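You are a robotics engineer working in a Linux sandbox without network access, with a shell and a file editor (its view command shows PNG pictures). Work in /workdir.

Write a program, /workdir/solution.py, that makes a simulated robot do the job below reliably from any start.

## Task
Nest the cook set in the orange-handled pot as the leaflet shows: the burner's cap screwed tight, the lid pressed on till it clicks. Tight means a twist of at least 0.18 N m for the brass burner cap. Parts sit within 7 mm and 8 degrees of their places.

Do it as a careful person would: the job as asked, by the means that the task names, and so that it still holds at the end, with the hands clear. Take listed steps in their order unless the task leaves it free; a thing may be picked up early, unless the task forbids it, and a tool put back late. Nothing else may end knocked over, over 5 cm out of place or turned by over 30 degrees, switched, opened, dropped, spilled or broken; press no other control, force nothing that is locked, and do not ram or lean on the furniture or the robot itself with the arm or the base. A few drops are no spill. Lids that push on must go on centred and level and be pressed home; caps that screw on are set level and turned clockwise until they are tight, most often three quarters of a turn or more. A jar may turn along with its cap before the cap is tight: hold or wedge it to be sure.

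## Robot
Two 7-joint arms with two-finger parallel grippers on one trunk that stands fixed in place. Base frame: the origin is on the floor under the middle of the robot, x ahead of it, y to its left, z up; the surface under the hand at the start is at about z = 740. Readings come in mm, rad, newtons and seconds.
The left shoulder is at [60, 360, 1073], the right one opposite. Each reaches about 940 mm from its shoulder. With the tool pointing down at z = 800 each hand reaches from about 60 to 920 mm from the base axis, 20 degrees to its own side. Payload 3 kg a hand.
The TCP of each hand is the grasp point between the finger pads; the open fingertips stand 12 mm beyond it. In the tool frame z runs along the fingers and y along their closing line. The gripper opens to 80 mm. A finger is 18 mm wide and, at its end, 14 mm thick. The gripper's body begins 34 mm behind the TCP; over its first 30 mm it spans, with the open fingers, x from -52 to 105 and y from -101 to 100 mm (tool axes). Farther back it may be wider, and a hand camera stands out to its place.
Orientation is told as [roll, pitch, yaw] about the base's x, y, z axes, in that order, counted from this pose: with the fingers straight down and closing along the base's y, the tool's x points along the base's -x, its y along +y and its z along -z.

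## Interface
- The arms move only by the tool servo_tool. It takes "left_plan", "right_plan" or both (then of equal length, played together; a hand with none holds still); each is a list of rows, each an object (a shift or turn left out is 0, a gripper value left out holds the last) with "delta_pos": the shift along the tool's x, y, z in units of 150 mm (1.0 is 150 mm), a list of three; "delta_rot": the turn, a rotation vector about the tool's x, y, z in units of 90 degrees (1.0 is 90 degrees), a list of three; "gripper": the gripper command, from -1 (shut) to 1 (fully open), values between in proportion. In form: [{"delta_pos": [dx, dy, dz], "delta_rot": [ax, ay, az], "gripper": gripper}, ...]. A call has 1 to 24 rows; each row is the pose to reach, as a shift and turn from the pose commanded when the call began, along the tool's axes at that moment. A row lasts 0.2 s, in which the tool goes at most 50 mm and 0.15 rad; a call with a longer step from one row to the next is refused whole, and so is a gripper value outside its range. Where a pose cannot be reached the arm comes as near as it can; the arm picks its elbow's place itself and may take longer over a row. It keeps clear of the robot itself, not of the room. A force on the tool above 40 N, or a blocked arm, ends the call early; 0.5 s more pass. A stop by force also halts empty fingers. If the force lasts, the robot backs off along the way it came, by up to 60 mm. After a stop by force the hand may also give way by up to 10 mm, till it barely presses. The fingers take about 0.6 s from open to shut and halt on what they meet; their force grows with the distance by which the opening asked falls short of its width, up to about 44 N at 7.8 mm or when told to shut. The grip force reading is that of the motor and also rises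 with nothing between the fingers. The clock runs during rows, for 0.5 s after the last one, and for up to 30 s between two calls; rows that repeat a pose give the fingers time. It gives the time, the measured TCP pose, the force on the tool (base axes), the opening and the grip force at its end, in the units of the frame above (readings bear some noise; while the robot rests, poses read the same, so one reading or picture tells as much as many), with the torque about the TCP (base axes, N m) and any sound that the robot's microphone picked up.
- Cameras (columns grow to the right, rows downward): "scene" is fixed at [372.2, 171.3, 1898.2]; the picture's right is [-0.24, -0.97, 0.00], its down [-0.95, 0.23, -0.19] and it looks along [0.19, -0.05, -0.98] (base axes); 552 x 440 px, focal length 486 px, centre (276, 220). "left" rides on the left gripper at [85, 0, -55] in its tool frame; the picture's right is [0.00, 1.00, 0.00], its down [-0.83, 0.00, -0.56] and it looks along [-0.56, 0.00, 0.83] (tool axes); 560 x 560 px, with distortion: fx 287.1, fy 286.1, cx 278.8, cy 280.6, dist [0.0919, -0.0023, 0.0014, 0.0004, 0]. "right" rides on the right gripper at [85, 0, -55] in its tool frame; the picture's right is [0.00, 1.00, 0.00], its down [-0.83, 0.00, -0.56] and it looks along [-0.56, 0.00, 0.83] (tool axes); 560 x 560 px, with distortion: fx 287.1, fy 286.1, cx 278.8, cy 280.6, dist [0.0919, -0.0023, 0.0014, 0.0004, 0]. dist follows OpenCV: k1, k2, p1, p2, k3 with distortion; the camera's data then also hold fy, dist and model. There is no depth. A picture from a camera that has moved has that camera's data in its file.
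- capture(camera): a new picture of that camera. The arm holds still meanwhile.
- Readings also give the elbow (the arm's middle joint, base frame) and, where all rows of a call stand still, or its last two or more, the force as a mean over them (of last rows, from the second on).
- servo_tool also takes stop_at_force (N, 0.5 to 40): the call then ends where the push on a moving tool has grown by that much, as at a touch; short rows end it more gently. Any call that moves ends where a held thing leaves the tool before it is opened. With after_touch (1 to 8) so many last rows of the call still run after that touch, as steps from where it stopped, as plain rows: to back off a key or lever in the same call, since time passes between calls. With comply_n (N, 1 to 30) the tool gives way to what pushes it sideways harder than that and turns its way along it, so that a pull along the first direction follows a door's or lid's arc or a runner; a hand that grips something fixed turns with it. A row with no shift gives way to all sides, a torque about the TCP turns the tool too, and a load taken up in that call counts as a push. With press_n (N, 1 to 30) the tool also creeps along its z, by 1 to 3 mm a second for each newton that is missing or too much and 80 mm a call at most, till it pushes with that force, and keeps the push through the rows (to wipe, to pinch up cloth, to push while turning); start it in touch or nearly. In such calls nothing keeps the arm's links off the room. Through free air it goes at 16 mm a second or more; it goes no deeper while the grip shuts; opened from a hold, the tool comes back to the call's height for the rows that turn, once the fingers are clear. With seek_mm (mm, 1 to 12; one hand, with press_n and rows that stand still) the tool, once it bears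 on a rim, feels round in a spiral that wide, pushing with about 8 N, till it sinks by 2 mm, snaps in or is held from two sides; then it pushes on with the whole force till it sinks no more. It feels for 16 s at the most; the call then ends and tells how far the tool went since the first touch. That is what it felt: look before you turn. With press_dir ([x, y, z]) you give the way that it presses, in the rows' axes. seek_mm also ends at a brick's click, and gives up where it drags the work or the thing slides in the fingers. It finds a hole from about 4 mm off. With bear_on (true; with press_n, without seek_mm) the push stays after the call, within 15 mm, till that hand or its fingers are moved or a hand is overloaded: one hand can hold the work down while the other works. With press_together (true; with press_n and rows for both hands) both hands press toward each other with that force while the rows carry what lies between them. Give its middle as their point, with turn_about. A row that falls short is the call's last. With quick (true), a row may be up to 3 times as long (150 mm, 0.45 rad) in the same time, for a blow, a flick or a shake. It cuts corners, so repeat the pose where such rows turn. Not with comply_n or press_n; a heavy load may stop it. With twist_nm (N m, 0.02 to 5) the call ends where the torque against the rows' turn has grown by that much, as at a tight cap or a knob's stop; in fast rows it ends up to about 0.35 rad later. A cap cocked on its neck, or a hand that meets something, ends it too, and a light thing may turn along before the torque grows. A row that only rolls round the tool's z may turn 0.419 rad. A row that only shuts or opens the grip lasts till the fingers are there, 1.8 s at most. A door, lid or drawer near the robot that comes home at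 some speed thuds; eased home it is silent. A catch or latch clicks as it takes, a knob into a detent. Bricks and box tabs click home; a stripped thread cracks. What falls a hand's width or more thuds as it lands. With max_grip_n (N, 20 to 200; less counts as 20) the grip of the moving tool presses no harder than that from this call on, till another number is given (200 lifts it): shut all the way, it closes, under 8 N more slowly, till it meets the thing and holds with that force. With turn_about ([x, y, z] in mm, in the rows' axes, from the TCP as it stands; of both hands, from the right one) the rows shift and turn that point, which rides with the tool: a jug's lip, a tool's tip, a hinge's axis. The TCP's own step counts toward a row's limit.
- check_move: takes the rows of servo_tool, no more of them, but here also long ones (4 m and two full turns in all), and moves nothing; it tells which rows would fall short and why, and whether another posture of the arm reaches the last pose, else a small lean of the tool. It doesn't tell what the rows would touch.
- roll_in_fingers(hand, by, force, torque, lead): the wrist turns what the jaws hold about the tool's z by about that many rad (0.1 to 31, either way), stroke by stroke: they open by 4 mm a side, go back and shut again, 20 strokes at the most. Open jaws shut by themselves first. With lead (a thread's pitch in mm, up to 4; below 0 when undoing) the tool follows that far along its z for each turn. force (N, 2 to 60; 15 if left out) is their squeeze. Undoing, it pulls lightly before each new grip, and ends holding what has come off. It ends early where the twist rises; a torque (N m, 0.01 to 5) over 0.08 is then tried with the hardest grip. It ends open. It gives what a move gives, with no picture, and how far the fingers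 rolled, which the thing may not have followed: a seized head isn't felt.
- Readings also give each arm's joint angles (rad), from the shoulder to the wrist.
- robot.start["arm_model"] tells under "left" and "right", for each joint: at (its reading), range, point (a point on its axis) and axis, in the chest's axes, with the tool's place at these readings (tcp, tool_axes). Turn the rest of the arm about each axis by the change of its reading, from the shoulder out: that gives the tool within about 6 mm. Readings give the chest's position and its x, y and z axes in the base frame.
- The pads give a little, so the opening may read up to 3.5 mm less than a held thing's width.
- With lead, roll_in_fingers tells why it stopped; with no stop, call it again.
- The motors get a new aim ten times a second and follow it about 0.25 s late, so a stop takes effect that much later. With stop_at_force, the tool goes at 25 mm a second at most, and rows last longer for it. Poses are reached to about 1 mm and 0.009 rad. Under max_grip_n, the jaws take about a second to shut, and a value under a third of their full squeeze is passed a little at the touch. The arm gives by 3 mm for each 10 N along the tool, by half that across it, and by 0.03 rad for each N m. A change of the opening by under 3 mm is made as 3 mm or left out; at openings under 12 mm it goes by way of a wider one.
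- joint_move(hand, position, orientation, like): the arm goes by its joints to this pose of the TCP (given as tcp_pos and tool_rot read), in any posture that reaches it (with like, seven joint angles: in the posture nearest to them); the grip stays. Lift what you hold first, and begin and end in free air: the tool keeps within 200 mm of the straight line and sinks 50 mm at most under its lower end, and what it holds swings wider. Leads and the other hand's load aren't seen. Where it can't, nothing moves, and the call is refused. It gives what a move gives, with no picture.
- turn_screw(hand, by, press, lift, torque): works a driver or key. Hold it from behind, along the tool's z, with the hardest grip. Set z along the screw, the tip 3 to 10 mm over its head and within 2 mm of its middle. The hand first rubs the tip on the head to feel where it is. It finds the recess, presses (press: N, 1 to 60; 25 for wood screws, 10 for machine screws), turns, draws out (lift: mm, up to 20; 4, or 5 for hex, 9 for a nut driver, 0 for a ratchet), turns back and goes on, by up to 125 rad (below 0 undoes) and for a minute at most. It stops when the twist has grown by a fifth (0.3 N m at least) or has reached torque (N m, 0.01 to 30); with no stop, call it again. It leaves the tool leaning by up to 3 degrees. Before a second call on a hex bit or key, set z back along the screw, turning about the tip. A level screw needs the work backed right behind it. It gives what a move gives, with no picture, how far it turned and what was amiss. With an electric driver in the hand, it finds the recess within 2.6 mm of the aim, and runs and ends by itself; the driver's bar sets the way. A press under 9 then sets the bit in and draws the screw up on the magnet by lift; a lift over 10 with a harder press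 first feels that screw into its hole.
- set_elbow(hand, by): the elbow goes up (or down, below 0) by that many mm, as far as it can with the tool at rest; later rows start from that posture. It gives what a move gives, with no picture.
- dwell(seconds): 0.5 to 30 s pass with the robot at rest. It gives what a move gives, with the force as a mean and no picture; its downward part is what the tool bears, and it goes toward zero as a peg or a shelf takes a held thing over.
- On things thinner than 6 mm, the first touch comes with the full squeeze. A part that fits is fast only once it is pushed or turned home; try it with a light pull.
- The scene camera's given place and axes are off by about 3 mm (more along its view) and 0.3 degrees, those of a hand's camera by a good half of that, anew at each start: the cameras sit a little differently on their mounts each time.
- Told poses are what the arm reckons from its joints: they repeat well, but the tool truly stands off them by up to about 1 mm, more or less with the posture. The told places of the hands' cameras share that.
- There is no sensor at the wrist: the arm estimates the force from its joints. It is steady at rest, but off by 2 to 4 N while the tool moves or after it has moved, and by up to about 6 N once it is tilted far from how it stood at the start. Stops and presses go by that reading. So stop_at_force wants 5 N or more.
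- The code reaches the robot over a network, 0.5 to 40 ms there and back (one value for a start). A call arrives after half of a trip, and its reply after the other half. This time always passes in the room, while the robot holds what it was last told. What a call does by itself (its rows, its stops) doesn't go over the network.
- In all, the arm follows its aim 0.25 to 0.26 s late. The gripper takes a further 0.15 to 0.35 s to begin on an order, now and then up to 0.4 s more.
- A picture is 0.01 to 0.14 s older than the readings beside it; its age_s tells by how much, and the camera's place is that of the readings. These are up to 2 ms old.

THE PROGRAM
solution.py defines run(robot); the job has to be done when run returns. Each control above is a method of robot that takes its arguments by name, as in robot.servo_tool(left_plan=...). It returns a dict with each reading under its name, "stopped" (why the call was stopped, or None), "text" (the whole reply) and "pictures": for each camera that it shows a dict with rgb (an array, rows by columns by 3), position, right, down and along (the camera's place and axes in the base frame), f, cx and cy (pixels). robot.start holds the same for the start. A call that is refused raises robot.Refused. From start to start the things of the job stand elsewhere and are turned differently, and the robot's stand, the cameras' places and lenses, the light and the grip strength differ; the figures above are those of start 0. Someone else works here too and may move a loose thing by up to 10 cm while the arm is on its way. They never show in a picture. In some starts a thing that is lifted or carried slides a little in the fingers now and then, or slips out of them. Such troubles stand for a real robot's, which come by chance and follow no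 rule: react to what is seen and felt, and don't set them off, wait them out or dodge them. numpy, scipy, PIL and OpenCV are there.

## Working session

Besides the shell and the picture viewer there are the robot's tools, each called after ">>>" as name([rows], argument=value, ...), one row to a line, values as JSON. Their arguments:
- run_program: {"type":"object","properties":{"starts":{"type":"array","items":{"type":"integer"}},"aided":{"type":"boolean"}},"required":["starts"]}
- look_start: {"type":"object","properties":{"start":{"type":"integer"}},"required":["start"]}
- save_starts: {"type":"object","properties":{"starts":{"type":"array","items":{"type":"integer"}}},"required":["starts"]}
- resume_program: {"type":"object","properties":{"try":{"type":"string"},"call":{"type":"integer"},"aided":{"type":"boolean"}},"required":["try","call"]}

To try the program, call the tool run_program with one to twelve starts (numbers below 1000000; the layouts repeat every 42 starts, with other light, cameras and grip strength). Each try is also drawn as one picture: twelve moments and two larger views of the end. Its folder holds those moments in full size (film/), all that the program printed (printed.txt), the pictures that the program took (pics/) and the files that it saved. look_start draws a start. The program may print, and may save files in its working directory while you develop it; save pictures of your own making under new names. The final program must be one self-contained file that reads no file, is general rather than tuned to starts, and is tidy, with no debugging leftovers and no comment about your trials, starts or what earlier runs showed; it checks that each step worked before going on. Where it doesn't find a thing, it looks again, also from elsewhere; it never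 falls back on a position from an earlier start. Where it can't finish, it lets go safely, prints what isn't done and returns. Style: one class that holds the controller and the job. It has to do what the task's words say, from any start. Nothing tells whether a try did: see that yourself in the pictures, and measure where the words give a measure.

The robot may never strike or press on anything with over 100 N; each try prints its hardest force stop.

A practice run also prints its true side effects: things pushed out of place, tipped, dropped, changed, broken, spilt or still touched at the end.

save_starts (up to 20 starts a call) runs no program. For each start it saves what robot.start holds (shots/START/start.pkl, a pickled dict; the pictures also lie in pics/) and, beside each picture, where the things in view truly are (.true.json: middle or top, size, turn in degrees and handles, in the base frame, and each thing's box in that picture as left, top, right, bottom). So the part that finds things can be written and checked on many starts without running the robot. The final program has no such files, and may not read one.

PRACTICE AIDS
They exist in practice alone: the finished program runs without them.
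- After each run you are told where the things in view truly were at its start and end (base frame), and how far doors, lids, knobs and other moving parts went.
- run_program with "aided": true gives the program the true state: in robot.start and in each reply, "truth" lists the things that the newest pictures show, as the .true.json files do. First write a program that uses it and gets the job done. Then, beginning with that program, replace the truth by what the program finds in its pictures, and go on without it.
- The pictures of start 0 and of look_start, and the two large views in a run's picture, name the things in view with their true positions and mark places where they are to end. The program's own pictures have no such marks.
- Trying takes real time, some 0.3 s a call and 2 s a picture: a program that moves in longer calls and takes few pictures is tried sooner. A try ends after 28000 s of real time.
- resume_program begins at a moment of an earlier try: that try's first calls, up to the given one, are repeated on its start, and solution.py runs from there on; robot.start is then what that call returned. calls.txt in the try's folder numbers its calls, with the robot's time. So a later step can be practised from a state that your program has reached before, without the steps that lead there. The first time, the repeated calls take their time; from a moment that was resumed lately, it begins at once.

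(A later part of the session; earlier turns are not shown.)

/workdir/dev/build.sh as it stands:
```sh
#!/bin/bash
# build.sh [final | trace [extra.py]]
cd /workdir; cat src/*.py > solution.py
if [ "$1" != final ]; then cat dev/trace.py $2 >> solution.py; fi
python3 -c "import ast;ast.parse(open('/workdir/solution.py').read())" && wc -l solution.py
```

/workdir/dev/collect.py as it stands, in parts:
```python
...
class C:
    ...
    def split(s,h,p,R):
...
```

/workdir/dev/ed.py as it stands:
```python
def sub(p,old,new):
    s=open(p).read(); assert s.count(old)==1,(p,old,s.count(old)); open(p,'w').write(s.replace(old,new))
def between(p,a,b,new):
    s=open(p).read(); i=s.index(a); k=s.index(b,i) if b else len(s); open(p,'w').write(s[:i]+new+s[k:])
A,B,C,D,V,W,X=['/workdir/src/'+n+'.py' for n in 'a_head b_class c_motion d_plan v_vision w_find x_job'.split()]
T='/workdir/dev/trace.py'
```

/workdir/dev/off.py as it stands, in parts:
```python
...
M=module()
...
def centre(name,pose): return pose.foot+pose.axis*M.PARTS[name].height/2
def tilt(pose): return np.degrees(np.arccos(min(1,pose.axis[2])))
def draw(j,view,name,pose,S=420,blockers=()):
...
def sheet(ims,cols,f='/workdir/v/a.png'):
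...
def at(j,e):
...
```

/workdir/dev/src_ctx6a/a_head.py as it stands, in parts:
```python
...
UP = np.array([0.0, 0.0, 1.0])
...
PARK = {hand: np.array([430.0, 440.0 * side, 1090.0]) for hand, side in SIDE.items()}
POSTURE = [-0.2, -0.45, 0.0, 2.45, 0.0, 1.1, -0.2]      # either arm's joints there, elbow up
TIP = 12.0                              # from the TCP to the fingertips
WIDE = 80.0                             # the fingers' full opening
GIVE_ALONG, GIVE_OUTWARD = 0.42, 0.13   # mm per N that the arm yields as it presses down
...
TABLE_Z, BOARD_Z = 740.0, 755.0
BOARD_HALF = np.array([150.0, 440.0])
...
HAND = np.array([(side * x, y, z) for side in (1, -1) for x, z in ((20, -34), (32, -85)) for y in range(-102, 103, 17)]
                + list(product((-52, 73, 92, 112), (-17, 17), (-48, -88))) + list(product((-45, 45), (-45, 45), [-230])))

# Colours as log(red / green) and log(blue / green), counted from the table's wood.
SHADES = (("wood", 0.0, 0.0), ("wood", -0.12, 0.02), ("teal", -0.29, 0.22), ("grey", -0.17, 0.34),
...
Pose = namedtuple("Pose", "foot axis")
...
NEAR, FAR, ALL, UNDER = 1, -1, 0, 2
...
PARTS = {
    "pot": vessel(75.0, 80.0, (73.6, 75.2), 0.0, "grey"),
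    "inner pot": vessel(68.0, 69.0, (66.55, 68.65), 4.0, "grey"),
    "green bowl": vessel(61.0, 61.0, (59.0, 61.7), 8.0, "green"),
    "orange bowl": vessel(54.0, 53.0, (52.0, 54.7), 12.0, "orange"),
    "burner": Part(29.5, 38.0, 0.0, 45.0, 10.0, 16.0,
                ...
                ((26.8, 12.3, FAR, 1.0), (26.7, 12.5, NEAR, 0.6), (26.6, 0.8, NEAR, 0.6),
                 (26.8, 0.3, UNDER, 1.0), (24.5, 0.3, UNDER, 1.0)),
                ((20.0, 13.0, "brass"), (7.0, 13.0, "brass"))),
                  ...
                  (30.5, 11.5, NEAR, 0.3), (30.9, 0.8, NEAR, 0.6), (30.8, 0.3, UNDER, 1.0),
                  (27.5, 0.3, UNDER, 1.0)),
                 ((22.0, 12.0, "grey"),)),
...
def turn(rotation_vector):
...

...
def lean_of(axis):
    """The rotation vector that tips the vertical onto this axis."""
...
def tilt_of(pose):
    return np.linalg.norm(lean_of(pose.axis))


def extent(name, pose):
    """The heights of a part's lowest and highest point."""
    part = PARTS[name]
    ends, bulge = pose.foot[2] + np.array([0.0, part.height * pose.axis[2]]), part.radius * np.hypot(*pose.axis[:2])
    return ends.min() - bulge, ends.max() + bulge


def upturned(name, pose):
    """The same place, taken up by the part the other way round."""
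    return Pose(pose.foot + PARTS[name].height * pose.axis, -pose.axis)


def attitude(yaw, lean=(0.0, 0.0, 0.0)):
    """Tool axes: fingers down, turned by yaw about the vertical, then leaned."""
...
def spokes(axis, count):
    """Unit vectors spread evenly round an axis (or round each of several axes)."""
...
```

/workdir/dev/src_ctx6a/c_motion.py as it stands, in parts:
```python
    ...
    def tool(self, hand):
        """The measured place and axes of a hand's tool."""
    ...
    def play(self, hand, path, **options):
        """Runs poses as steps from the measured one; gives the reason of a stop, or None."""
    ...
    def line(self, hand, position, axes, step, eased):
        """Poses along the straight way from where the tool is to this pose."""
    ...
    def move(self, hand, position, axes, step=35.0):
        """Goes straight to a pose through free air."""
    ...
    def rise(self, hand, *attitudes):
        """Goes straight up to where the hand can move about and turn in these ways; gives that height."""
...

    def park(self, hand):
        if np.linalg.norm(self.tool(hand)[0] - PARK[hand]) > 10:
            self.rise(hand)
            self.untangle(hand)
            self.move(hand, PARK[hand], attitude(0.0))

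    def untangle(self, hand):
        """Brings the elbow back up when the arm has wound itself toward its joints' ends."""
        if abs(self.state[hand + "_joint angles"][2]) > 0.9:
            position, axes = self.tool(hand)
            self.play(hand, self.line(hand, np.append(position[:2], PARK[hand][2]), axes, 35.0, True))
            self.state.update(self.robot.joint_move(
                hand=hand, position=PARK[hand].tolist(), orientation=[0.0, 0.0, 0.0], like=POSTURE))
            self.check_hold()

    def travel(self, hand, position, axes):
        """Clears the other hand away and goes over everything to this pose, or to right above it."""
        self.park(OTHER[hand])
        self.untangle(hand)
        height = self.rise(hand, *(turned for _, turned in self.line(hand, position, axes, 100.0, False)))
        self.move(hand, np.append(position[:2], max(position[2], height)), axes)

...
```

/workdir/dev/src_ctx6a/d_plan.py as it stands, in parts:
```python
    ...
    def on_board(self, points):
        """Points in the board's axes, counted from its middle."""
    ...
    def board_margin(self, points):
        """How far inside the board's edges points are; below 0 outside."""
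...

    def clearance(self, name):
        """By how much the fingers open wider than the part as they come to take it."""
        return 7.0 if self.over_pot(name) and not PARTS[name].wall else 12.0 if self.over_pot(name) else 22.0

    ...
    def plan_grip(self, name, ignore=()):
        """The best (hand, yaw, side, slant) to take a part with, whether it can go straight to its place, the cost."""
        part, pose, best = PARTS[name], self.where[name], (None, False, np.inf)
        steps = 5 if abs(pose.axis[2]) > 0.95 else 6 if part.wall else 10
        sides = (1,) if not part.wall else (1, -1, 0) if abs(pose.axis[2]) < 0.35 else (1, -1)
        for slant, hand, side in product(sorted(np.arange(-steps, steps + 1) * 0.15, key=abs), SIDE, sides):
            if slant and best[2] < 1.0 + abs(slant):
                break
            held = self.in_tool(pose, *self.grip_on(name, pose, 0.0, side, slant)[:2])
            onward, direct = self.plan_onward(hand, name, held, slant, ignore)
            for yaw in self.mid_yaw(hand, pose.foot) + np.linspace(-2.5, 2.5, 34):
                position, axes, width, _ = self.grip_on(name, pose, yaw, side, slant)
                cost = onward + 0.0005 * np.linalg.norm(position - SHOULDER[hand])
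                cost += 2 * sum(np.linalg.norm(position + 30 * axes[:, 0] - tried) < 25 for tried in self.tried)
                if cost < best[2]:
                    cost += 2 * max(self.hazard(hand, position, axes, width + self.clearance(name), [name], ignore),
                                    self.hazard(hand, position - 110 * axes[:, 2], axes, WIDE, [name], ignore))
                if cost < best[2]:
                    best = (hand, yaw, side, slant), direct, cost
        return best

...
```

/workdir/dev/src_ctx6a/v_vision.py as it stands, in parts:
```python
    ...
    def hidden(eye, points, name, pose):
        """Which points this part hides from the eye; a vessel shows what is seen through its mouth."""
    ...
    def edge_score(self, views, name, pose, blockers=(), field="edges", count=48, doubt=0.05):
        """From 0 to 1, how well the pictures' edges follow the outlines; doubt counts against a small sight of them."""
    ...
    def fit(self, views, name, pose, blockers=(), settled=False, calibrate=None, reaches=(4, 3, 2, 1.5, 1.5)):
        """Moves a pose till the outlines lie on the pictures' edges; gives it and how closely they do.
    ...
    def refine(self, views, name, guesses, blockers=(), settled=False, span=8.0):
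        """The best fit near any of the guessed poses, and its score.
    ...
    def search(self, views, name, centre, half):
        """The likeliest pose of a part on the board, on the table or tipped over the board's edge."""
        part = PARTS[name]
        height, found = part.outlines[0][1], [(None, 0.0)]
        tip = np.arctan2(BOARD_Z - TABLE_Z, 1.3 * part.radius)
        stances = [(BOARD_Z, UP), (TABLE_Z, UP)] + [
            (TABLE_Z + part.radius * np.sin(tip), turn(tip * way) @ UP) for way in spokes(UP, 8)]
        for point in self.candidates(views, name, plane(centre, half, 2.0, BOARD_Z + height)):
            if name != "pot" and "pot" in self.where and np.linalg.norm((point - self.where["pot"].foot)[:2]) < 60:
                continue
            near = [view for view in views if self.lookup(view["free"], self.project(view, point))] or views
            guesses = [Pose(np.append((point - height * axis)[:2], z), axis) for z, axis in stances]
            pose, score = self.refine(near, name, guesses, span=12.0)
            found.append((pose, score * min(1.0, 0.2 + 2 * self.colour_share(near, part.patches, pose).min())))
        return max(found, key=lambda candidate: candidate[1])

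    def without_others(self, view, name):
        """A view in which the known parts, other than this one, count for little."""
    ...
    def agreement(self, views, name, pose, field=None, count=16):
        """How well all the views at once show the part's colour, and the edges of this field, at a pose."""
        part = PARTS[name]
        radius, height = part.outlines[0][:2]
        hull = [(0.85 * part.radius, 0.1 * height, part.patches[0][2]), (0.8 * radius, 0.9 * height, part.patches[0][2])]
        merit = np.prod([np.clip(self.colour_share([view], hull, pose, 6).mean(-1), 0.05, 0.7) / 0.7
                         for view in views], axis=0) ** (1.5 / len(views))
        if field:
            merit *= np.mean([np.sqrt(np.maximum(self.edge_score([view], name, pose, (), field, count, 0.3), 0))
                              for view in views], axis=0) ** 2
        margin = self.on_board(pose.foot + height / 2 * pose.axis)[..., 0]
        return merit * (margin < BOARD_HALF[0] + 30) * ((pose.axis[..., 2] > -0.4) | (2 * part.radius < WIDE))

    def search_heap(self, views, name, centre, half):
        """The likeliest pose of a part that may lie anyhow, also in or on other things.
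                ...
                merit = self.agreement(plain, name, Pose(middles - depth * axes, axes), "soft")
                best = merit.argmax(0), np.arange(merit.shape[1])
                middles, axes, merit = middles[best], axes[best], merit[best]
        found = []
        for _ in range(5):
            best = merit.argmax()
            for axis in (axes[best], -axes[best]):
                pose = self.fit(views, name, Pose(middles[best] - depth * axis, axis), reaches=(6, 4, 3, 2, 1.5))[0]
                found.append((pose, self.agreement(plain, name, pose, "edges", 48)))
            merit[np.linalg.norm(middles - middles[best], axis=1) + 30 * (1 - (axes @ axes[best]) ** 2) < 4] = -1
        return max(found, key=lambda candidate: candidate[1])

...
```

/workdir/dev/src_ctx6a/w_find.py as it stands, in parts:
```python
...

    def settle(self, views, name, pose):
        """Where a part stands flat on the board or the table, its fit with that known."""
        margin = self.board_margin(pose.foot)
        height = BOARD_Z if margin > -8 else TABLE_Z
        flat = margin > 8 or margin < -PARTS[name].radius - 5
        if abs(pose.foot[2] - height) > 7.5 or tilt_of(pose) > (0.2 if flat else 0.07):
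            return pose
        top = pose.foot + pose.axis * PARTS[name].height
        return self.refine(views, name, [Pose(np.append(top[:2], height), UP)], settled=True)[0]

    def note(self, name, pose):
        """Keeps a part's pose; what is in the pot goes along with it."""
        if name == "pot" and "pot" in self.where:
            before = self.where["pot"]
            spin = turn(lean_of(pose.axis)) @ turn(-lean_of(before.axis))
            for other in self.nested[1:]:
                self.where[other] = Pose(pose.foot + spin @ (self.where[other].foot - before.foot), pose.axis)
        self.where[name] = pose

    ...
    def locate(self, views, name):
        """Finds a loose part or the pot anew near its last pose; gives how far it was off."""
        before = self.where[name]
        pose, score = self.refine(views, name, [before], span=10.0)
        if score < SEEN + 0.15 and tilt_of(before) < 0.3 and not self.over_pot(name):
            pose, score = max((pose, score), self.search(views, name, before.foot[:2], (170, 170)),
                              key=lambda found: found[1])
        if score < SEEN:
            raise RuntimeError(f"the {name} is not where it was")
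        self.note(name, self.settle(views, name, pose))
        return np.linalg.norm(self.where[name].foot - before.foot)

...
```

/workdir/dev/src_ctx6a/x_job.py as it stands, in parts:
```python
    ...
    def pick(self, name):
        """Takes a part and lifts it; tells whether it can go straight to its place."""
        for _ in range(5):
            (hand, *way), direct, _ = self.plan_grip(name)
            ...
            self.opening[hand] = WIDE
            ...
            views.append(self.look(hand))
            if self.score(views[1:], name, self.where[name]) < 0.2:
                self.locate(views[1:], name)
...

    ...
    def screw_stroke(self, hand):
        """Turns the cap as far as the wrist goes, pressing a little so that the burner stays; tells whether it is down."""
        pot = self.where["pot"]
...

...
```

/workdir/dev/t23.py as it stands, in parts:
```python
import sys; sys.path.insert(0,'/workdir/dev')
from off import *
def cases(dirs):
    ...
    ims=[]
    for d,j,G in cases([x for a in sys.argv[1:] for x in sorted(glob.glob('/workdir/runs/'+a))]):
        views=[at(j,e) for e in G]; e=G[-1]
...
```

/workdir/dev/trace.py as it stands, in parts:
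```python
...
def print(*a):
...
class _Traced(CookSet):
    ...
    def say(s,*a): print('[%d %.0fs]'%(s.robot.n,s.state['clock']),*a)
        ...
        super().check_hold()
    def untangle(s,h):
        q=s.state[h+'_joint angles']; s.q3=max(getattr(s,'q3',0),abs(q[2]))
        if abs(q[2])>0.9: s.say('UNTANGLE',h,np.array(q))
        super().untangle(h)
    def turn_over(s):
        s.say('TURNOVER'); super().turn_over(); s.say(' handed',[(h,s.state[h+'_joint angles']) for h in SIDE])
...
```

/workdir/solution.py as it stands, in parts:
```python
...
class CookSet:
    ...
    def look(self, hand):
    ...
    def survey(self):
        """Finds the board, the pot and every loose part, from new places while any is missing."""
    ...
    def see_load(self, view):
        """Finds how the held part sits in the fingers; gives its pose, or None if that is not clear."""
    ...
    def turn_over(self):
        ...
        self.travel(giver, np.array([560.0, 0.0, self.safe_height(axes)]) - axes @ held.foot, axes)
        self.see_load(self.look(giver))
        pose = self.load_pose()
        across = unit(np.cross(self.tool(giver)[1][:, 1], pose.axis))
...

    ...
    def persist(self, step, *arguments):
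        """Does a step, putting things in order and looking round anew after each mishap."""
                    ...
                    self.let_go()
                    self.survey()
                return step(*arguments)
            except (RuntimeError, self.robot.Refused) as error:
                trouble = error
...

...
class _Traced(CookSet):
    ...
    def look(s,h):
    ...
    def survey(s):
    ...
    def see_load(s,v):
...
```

View /workdir/v/a.png

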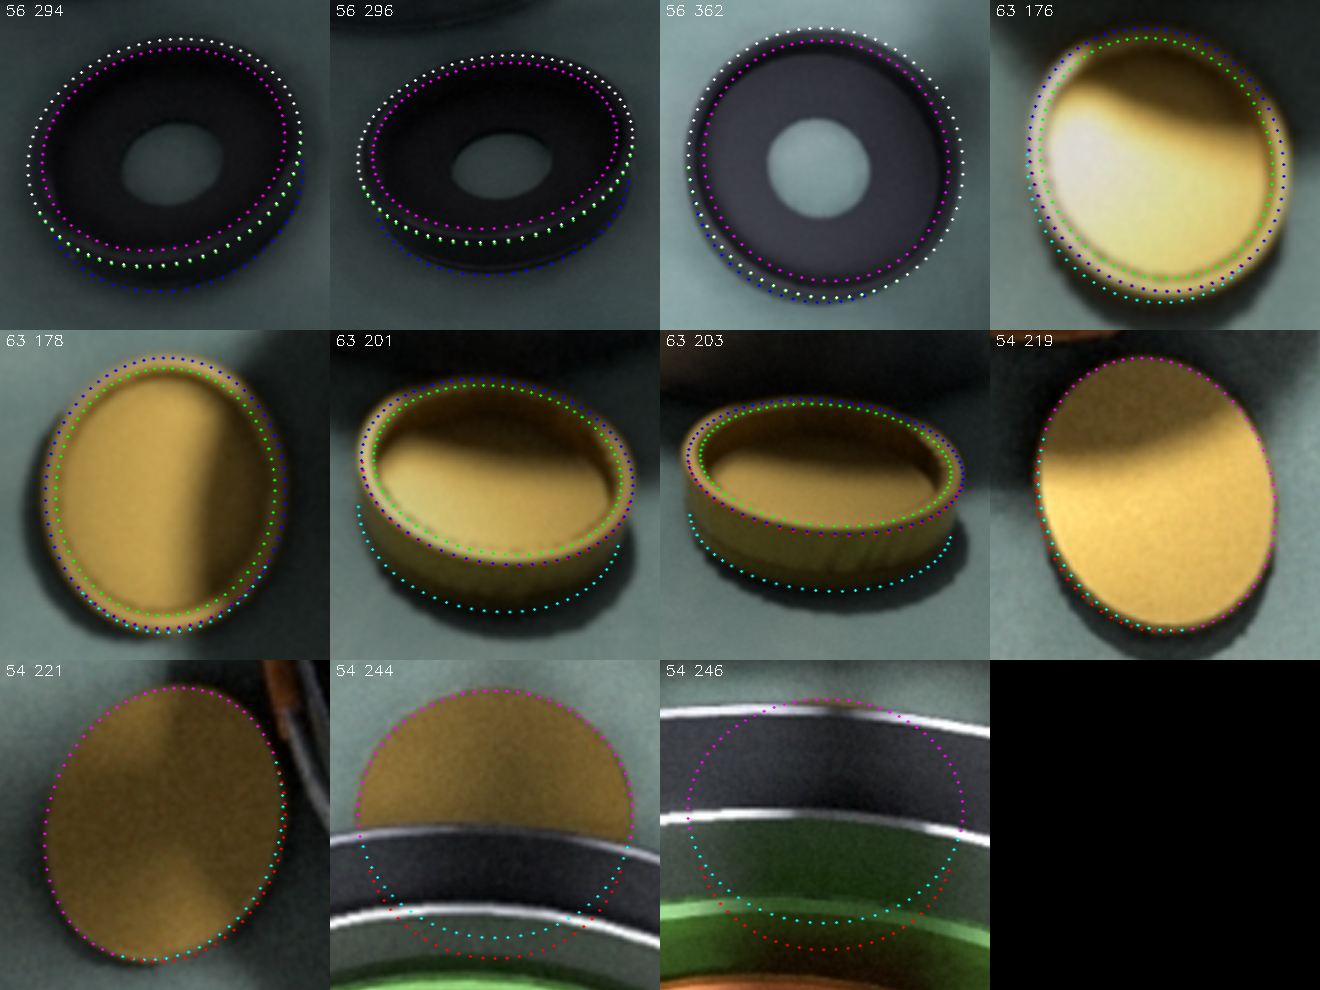

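```bash
cd /workdir; python3 - <<'E'
import sys; sys.path.insert(0,'dev')
from ed import *
sub(A,"(26.8, 0.3, UNDER, 1.0), (24.5, 0.3, UNDER, 1.0)),","(27.1, 0.3, UNDER, 1.0), (23.3, 0.3, UNDER, 1.0)),")
sub(A,"(27.5, 0.3, UNDER, 1.0)),","(27.0, 0.3, UNDER, 0.4), (11.6, 10.8, UNDER, 1.0)),")
sub(A,"    return np.linalg.norm(lean_of(pose.axis))\n","    return np.arccos(np.clip(pose.axis[2], -1, 1))\n")
between(A,"    ends, bulge = pose.foot[2]","\n\ndef upturned",'''    rise = part.height / 2 * pose.axis[..., 2]
    half = np.abs(rise) + part.radius * np.linalg.norm(pose.axis[..., :2], axis=-1)
    return pose.foot[..., 2] + rise - half, pose.foot[..., 2] + rise + half
''')
sub(A,"WIDE = 80.0 ","CAMERA = np.array([85.0, 0.0, -55.0])   # the hand's camera, in the tool's frame\nWIDE = 80.0 ")
# posture
between(C,"    def park(self, hand):","    def travel(",'''    def park(self, hand):
        if np.linalg.norm(self.tool(hand)[0] - PARK[hand]) > 10:
            self.rise(hand)
            self.untangle(hand)
            self.move(hand, PARK[hand], attitude(0.0))
            self.untangle(hand, 0.4)

    def untangle(self, hand, limit=0.9):
        """Brings the elbow of an arm that carries nothing back up, when it has wound itself toward a joint's end."""
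        if abs(self.state[hand + "_joint angles"][2]) > limit and not (self.held and self.held.hand == hand):
            position, axes = self.tool(hand)
            self.play(hand, self.line(hand, np.append(position[:2], PARK[hand][2]), axes, 35.0, True))
            self.state.update(self.robot.joint_move(
                hand=hand, position=PARK[hand].tolist(), orientation=[0.0, 0.0, 0.0], like=POSTURE))

''')
sub(T,'''    def untangle(s,h):
        q=s.state[h+'_joint angles']; s.q3=max(getattr(s,'q3',0),abs(q[2]))
        if abs(q[2])>0.9: s.say('UNTANGLE',h,np.array(q))
        super().untangle(h)
''','''    def untangle(s,h,limit=0.9):
        q=s.state[h+'_joint angles']; s.q3=max(getattr(s,'q3',0),abs(q[2]))
        if abs(q[2])>limit: s.say('UNTANGLE',h,np.array(q),limit,bool(s.held and s.held[0]==h))
        super().untangle(h,limit)
''')
# planning: line of sight, retries
sub(D,'''                cost += 2 * sum(np.linalg.norm(position + 30 * axes[:, 0] - tried) < 25 for tried in self.tried)
                if cost < best[2]:
''','''                cost += 1.5 * any(np.linalg.norm(position + 30 * axes[:, 0] - tried) < 25 for tried in self.tried[-3:])
                eye = position + axes @ (CAMERA - 60 * UP)
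                cost += 0.6 * any(self.hidden(eye, position, *other) for other in neighbours)
                if cost < best[2]:
''')
sub(D,'''        for slant, hand, side in product(''','''        neighbours = [other for other in self.neighbours(name) if other[0] not in ignore]
        for slant, hand, side in product(''')
sub(D,'''    def clearance(self, name):''','''    def neighbours(self, name):
        """The names and poses of the things so near a part that they may hide some of it."""
        return [(other, pose) for other, pose in self.where.items() if other not in [name] + self.nested[1:]
                and np.linalg.norm(pose.foot - self.where[name].foot) < PARTS[name].radius + PARTS[other].radius + 60]

    def clearance(self, name):''')
# finding
between(W,"    def settle(","    def note(",'''    def settle(self, views, name, pose, blockers=()):
        """Where a part lies flat on the board or the table, its fit with that known."""
        stand = pose if pose.axis[2] > 0 else upturned(name, pose)
        margin = self.board_margin(stand.foot)
        height = BOARD_Z if margin > -8 else TABLE_Z
        flat = margin > 8 or margin < -PARTS[name].radius - 5
        if abs(stand.foot[2] - height) > 7.5 or tilt_of(stand) > (0.2 if flat else 0.07):
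            return pose
        level = Pose(np.append(upturned(name, stand).foot[:2], height), UP)
        return self.refine(views, name, [level if stand is pose else upturned(name, level)], blockers, settled=True)[0]

''')
sub(W,'''        before = self.where[name]
        pose, score = self.refine(views, name, [before], span=10.0)
''','''        before, blockers = self.where[name], self.neighbours(name)
        pose, score = self.refine(views, name, [before], blockers, span=10.0)
''')
sub(W,'''            raise RuntimeError(f"the {name} is not where it was")
        self.note(name, self.settle(views, name, pose))
''','''            raise RuntimeError(f"the {name} is not where it was")
        self.note(name, self.settle(views, name, pose, blockers))
''')
sub(X,"if self.score(views[1:], name, self.where[name]) < 0.2:","if self.score(views[1:], name, self.where[name], self.neighbours(name)) < 0.2:")
sub(V,'''        stances = [(BOARD_Z, UP), (TABLE_Z, UP)] + [
            (TABLE_Z + part.radius * np.sin(tip), turn(tip * way) @ UP) for way in spokes(UP, 8)]
''','''        tipped = [(TABLE_Z + part.radius * np.sin(tip), turn(tip * way) @ UP) for way in spokes(UP, 8)]
''')
sub(V,'''            guesses = [Pose(np.append((point''','''            stances = [(BOARD_Z, UP)] + ([(TABLE_Z, UP)] + tipped if self.board_margin(point) < 35 else [])
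            guesses = [Pose(np.append((point''')
sub(V,'''        margin = self.on_board(pose.foot + height / 2 * pose.axis)[..., 0]
        return merit * (margin < BOARD_HALF[0] + 30) * ((pose.axis[..., 2] > -0.4) | (2 * part.radius < WIDE))
''','''        middle = pose.foot + height / 2 * pose.axis
        sunk = np.where(self.board_margin(middle) > part.radius, BOARD_Z, TABLE_Z) - extent(name, pose)[0]
        merit = merit * np.exp(-np.maximum(sunk - 4, 0) / 8) * (self.on_board(middle)[..., 0] < BOARD_HALF[0] + 30)
        return merit * ((pose.axis[..., 2] > -0.4) | (2 * part.radius < WIDE))
''')
E
nproc; (python3 dev/t26.py '035_start5*' > /tmp/a.txt 2>&1 &) ; (python3 dev/t26.py '035_start4*' > /tmp/b.txt 2>&1 &); (python3 dev/t26.py '035_start61' '035_start63' > /tmp/c.txt 2>&1 &); sleep 420; cat /tmp/a.txt /tmp/b.txt /tmp/c.txt
```

```text
2
035_start54 221 cap         ag 0.52 sc 0.78 err [-0.  0.  1.] tilt 1/0 | false lid ag 0.10 sc 0.75
035_start55 65 inner pot   ag 0.58 sc 0.75 err [ 1. -0.  0.] tilt 1/0 | false lid ag 0.24 sc 0.33
035_start55 107 green bowl  ag 0.62 sc 0.84 err [-1. -2. -0.] tilt 1/0 | false orange bowl ag 0.08 sc 0.21
035_start55 148 orange bowl ag 0.49 sc 0.92 err [ 1. -1.  1.] tilt 0/0 | false windshield ag 0.19 sc 0.61
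035_start55 226 burner      ag 0.59 sc 0.89 err [ 1. -1.  1.] tilt 176/180 | false lid ag 0.18 sc 0.52
035_start55 304 cap         ag 0.33 sc 0.78 err [ 0. -2.  1.] tilt 17/19 | false windshield ag 0.07 sc 0.30
035_start55 424 ring        ag 0.38 sc 0.83 err [ 1. -0.  1.] tilt 16/16 | false lid ag 0.20 sc 0.33
035_start55 471 windshield  ag 0.30 sc 0.87 err [ 0. -1.  0.] tilt 15/15 | false lid ag 0.23 sc 0.37
035_start55 515 lid         ag 0.41 sc 0.89 err [-0. -2. -0.] tilt 0/0
035_start56 271 ring        ag 0.75 sc 0.85 err [-1. -0. -1.] tilt 177/180 | false windshield ag 0.05 sc 0.35
035_start43 102 orange bowl ag 0.61 sc 0.93 err [ 0.  1. -0.] tilt 8/7 | false windshield ag 0.21 sc 0.54
035_start43 206 burner      ag 0.51 sc 0.93 err [ 0.  1. -0.] tilt 177/180 | false windshield ag 0.10 sc 0.54
035_start43 280 cap         ag 0.43 sc 0.84 err [0. 1. 0.] tilt 14/16 | false lid ag 0.09 sc 0.34
035_start43 407 ring        ag 0.39 sc 0.86 err [-0.  1.  1.] tilt 18/18 | false windshield ag 0.05 sc 0.63
035_start43 450 windshield  ag 0.37 sc 0.91 err [0. 1. 1.] tilt 1/180 | false lid ag 0.14 sc 0.50
035_start43 510 lid         ag 0.66 sc 0.87 err [-1.  2.  0.] tilt 40/41
035_start47 266 ring        ag 0.35 sc 0.80 err [-1. -1.  1.] tilt 17/16 | false lid ag 0.07 sc 0.58
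035_start47 319 windshield  ag 0.39 sc 0.89 err [-0.  1. -0.] tilt 3/0 | false lid ag 0.10 sc 0.37
035_start47 387 lid         ag 0.42 sc 0.86 err [-1.  1.  0.] tilt 0/0
035_start61 151 burner      ag 0.73 sc 0.93 err [-2. -1.  1.] tilt 1/0 | false lid ag 0.08 sc 0.60
035_start61 214 cap         ag 0.70 sc 0.89 err [-3. -0. -0.] tilt 2/180 | false windshield ag 0.08 sc 0.36
035_start61 365 ring        ag 0.68 sc 0.80 err [-2. -1. -0.] tilt 177/180 | false lid ag 0.10 sc 0.41
035_start61 441 windshield  ag 0.41 sc 0.92 err [-1. -1. -1.] tilt 2/180 | false lid ag 0.10 sc 0.45
035_start61 501 lid         ag 0.71 sc 0.91 err [-0.  2.  1.] tilt 37/38
035_start63 153 cap         ag 0.29 sc 0.66 err [ 1. -1.  1.] tilt 39/40 | false windshield ag 0.05 sc 0.37
035_start63 178 cap         ag 0.67 sc 0.79 err [ 0. -0.  1.] tilt 179/180 | false lid ag 0.08 sc 0.33
035_start63 339 ring        ag 0.30 sc 0.82 err [ 1. -0.  1.] tilt 16/15 | false windshield ag 0.03 sc 0.41
035_start63 397 windshield  ag 0.30 sc 0.83 err [-0.  0.  0.] tilt 3/0 | false lid ag 0.11 sc 0.40
035_start63 433 lid         ag 0.71 sc 0.84 err [ 1. -1.  0.] tilt 0/0
035_start63 472 lid         ag 0.43 sc 0.88 err [ 1. -0.  0.] tilt 8/8
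```

```bash
cd /workdir; cat > dev/t28.py <<'E'
import sys; sys.path.insert(0,'/workdir/dev')
from t23 import *
ims=[]
for run,call in (('035_start61',214),('035_start63',178),('035_start54',221),('035_start54',255)):
  for d,j,G in cases(['/workdir/runs/'+run]):
    e=G[-1]
    if e['call']!=call: continue
    views=[at(j,e) for e in G]; c,t=e['truth']['cap']; plain=[j.without_others(v,'cap') for v in views]
    for s in (1,-1):
        p=M.Pose(np.array(c)-s*6.5*M.UP,s*M.UP); p,cl=j.fit(views,'cap',p,reaches=(6,4,3,2,1.5))
        print(run,t,s,'ag %.2f close %.2f'%(j.agreement(plain,'cap',p,'edges',48),cl),[round(float(j.edge_score([v],'cap',p,(),'edges',48,0.3)),2) for v in views],centre('cap',p)-c)
    ims+=[draw(j,v,'cap',p,300) for v in views]
sheet(ims,4)
E
python3 dev/t28.py
```

```text
035_start61 180 1 ag 0.41 close 0.40 [0.65, 0.65, 0.65, 0.66] [-0.1  -1.96 -6.52]
035_start61 180 -1 ag 0.58 close 0.40 [0.69, 0.69, 0.7, 0.74] [-1.   -1.59 -3.93]
035_start63 180 1 ag 0.64 close 0.44 [0.63, 0.68, 0.72, 0.73] [-0.08  0.14  1.88]
035_start63 180 -1 ag 0.66 close 0.49 [0.67, 0.68, 0.77, 0.71] [0.15 0.03 0.6 ]
035_start54 0 1 ag 0.51 close 0.67 [0.37, 0.65, 0.75, 0.71] [-0.25  0.1   1.3 ]
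035_start54 0 -1 ag 0.36 close 0.39 [0.26, 0.52, 0.48, 0.44] [-0.27  0.16  0.23]
```

View /workdir/v/a.png

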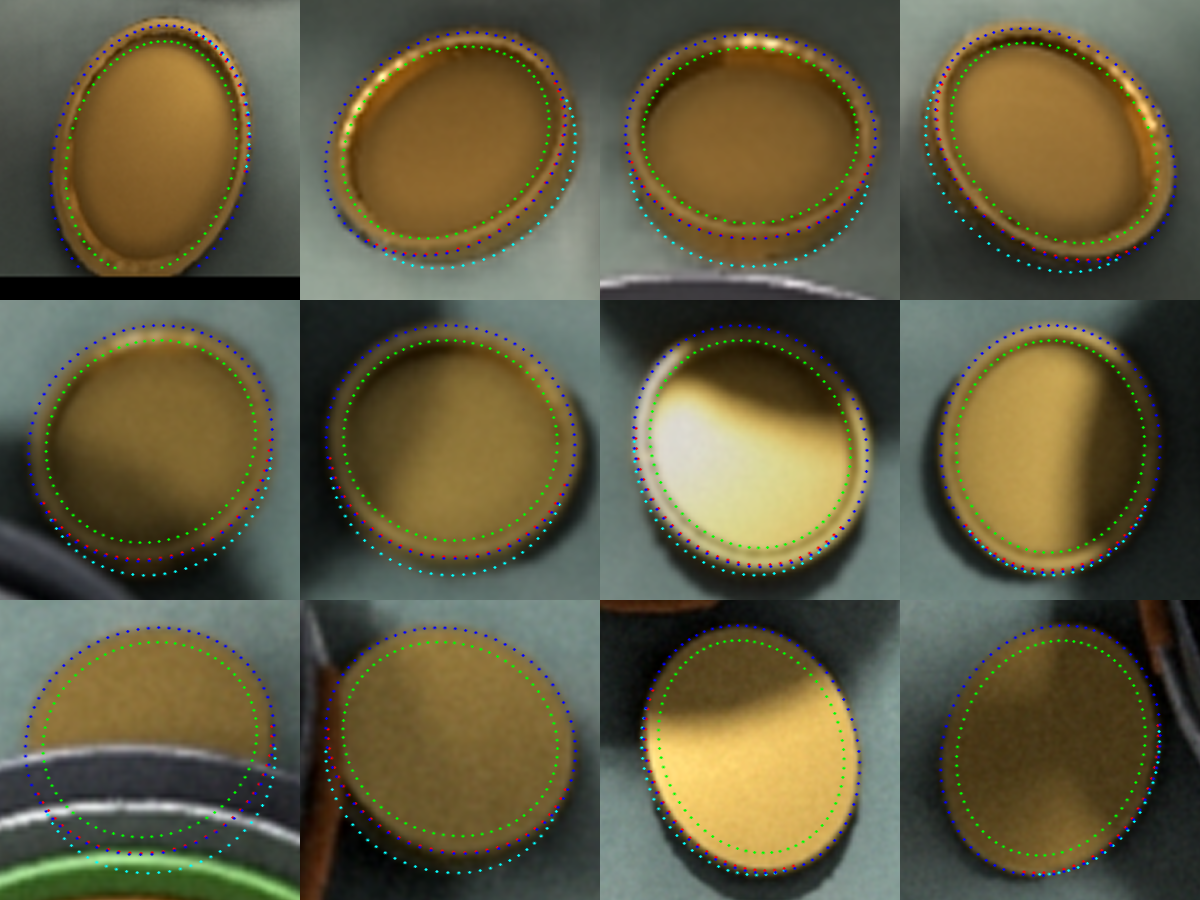

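```bash
cd /workdir; python3 - <<'E'
import sys; sys.path.insert(0,'dev')
from ed import *
sub(A,"(23.3, 0.3, UNDER, 1.0)),","(23.5, 0.3, UNDER, 1.5)),")
sub(V,'''                found.append((pose, self.agreement(plain, name, pose, "edges", 48)))
''','''                favour = 1.25 if name == "cap" and axis[2] < 0 else 1.0     # its underside has all the edges of its top
                found.append((pose, favour * self.agreement(plain, name, pose, "edges", 48)))
''')
E
cat > dev/t29.py <<'E'
import sys; sys.path.insert(0,'/workdir/dev')
from t23 import *
cnt={}
for d,j,G in cases([x for a in sys.argv[2:] for x in sorted(glob.glob('/workdir/runs/'+a))]):
    e=G[-1]; n=[k for k,w in e['where'].items() if abs(w[0][2]-855)<.01][0]
    if n not in sys.argv[1].split(','): continue
    c,t=e['truth'][n]; key=(d,n,tuple(np.round(np.array(c)/15))); cnt[key]=cnt.get(key,0)+1
    if cnt[key]>1: continue
    views=[at(j,e) for e in G]
    j.note('pot',j.refine(views,'pot',[j.where['pot']],span=10.0)[0])
    p,sc=j.search_heap(views,n,j.where[n].foot,(170,170))
    print('%s %d %-7s ag %.2f sc %.2f err %s tilt %.0f/%d'%(d[-11:],e['call'],n,sc,j.score(views,n,p),(centre(n,p)-c).round(0),tilt(p),t),flush=True)
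E
(python3 dev/t29.py cap '030_start*' > /tmp/a.txt 2>&1 &) ; python3 dev/t29.py cap '035_start*'; sleep 20; cat /tmp/a.txt
```

```text
035_start43 280 cap     ag 0.43 sc 0.84 err [-0.  1.  0.] tilt 14/16
035_start54 221 cap     ag 0.52 sc 0.78 err [-0.  0.  1.] tilt 1/0
035_start55 304 cap     ag 0.33 sc 0.78 err [ 0. -2.  1.] tilt 17/19
035_start61 214 cap     ag 0.95 sc 0.84 err [-3.  0. -0.] tilt 180/180
035_start63 153 cap     ag 0.29 sc 0.66 err [ 1. -1.  1.] tilt 38/40
035_start63 178 cap     ag 0.83 sc 0.77 err [ 0. -0.  1.] tilt 179/180
030_start54 249 cap     ag 0.40 sc 0.81 err [ 0. -0. -0.] tilt 14/16
030_start55 189 cap     ag 0.39 sc 0.81 err [ 0. -2.  1.] tilt 13/15
030_start61 186 cap     ag 0.32 sc 0.84 err [-1. -1.  0.] tilt 21/23
```

```bash
cd /workdir; python3 - <<'E'
import sys; sys.path.insert(0,'dev')
from ed import *
sub(C,'''            self.move(hand, PARK[hand], attitude(0.0))
            self.untangle(hand, 0.4)
''','''            self.move(hand, PARK[hand], attitude(0.0))
''')
sub(X,'''        self.see_load(self.look(giver))
''','''        self.untangle(taker, 0.2)
        self.see_load(self.look(giver))
''')
sub(X,'''            self.survey()
            self.persist(self.ready_pot)
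''','''            self.persist(self.survey)
            self.persist(self.ready_pot)
''')
E
dev/build.sh final; awk 'length>120{print FILENAME": "FNR": "length}' src/*.py; python3 -m pyflakes solution.py 2>&1 | head; timeout 500 python3 dev/t15.py 2>&1 | tail -15
```

```text
1385 solution.py
src/a_head.py: 32: 121
src/v_vision.py: 276: 121
src/x_job.py: 227: 123
python3.13: No module named pyflakes
019_start32 30 load pot [-1.85 -2.76  0.59] 0.49 t1.0
019_start32 296 nest green bowl [ 0.73 -2.09  0.  ] 0.86 t0.0
022_start10 30 load pot [0.64 2.31 1.61] 0.69 t0.6
022_start10 193 loose cap [-0.18  2.2   1.2 ] 0.88 t1.3
022_start10 195 loose cap [-0.17  2.38  1.32] 0.88 t1.0
022_start10 319 load ring [-0.16  2.2   0.16] 0.87 t0.6
022_start10 392 peek pot [2.73 0.72 0.  ] 0.55 t0.0
022_start32 29 load pot [ 0.25 -2.46  1.11] 0.57 t0.6
022_start32 43 loose pot [ 0.07 -2.24 -0.66] 0.64 t0.6
022_start32 45 loose pot [-1.17 -1.92 -1.16] 0.71 t0.7
022_start32 74 nest pot [ 0.12 -2.73  0.  ] 0.74 t0.0
022_start32 107 load orange bowl [ 1.22 -1.87  0.05] 0.72 t0.8
022_start32 123 nest pot [ 1.72 -1.46  0.  ] 0.83 t0.0
022_start32 172 loose cap [-0.95 -2.02  2.43] 0.85 t0.3
022_start32 178 load cap [-0.34 -2.2   0.9 ] 0.79 t1.1
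```

```bash
cd /workdir; python3 - <<'E'
import sys; sys.path.insert(0,'dev')
from ed import *
sub(A,'''                + list(product((-52, 73, 92, 112), (-17, 17), (-48, -88))) + list(product((-45, 45), (-45, 45), [-230])))
''','''                + list(product((-52, 73, 92, 112), (-17, 17), (-48, -88)))
                + list(product((-45, 45), (-45, 45), [-230])))
''')
sub(V,'''        radius, height = part.outlines[0][:2]
        hull = [(0.85 * part.radius, 0.1 * height, part.patches[0][2]), (0.8 * radius, 0.9 * height, part.patches[0][2])]
''','''        (radius, height), colour = part.outlines[0][:2], part.patches[0][2]
        hull = [(0.85 * part.radius, 0.1 * height, colour), (0.8 * radius, 0.9 * height, colour)]
''')
sub(X,'"""Turns the cap as far as the wrist goes, pressing a little so that the burner stays; tells whether it is down."""','"""Turns the cap as far as the wrist goes, pressing so that the burner stays; tells whether it is down."""')
E
awk 'length>120{print FILENAME": "FNR": "length}' src/*.py; cp -r src dev/src_ctx6b; dev/build.sh trace
```

```text
1514 solution.py
```

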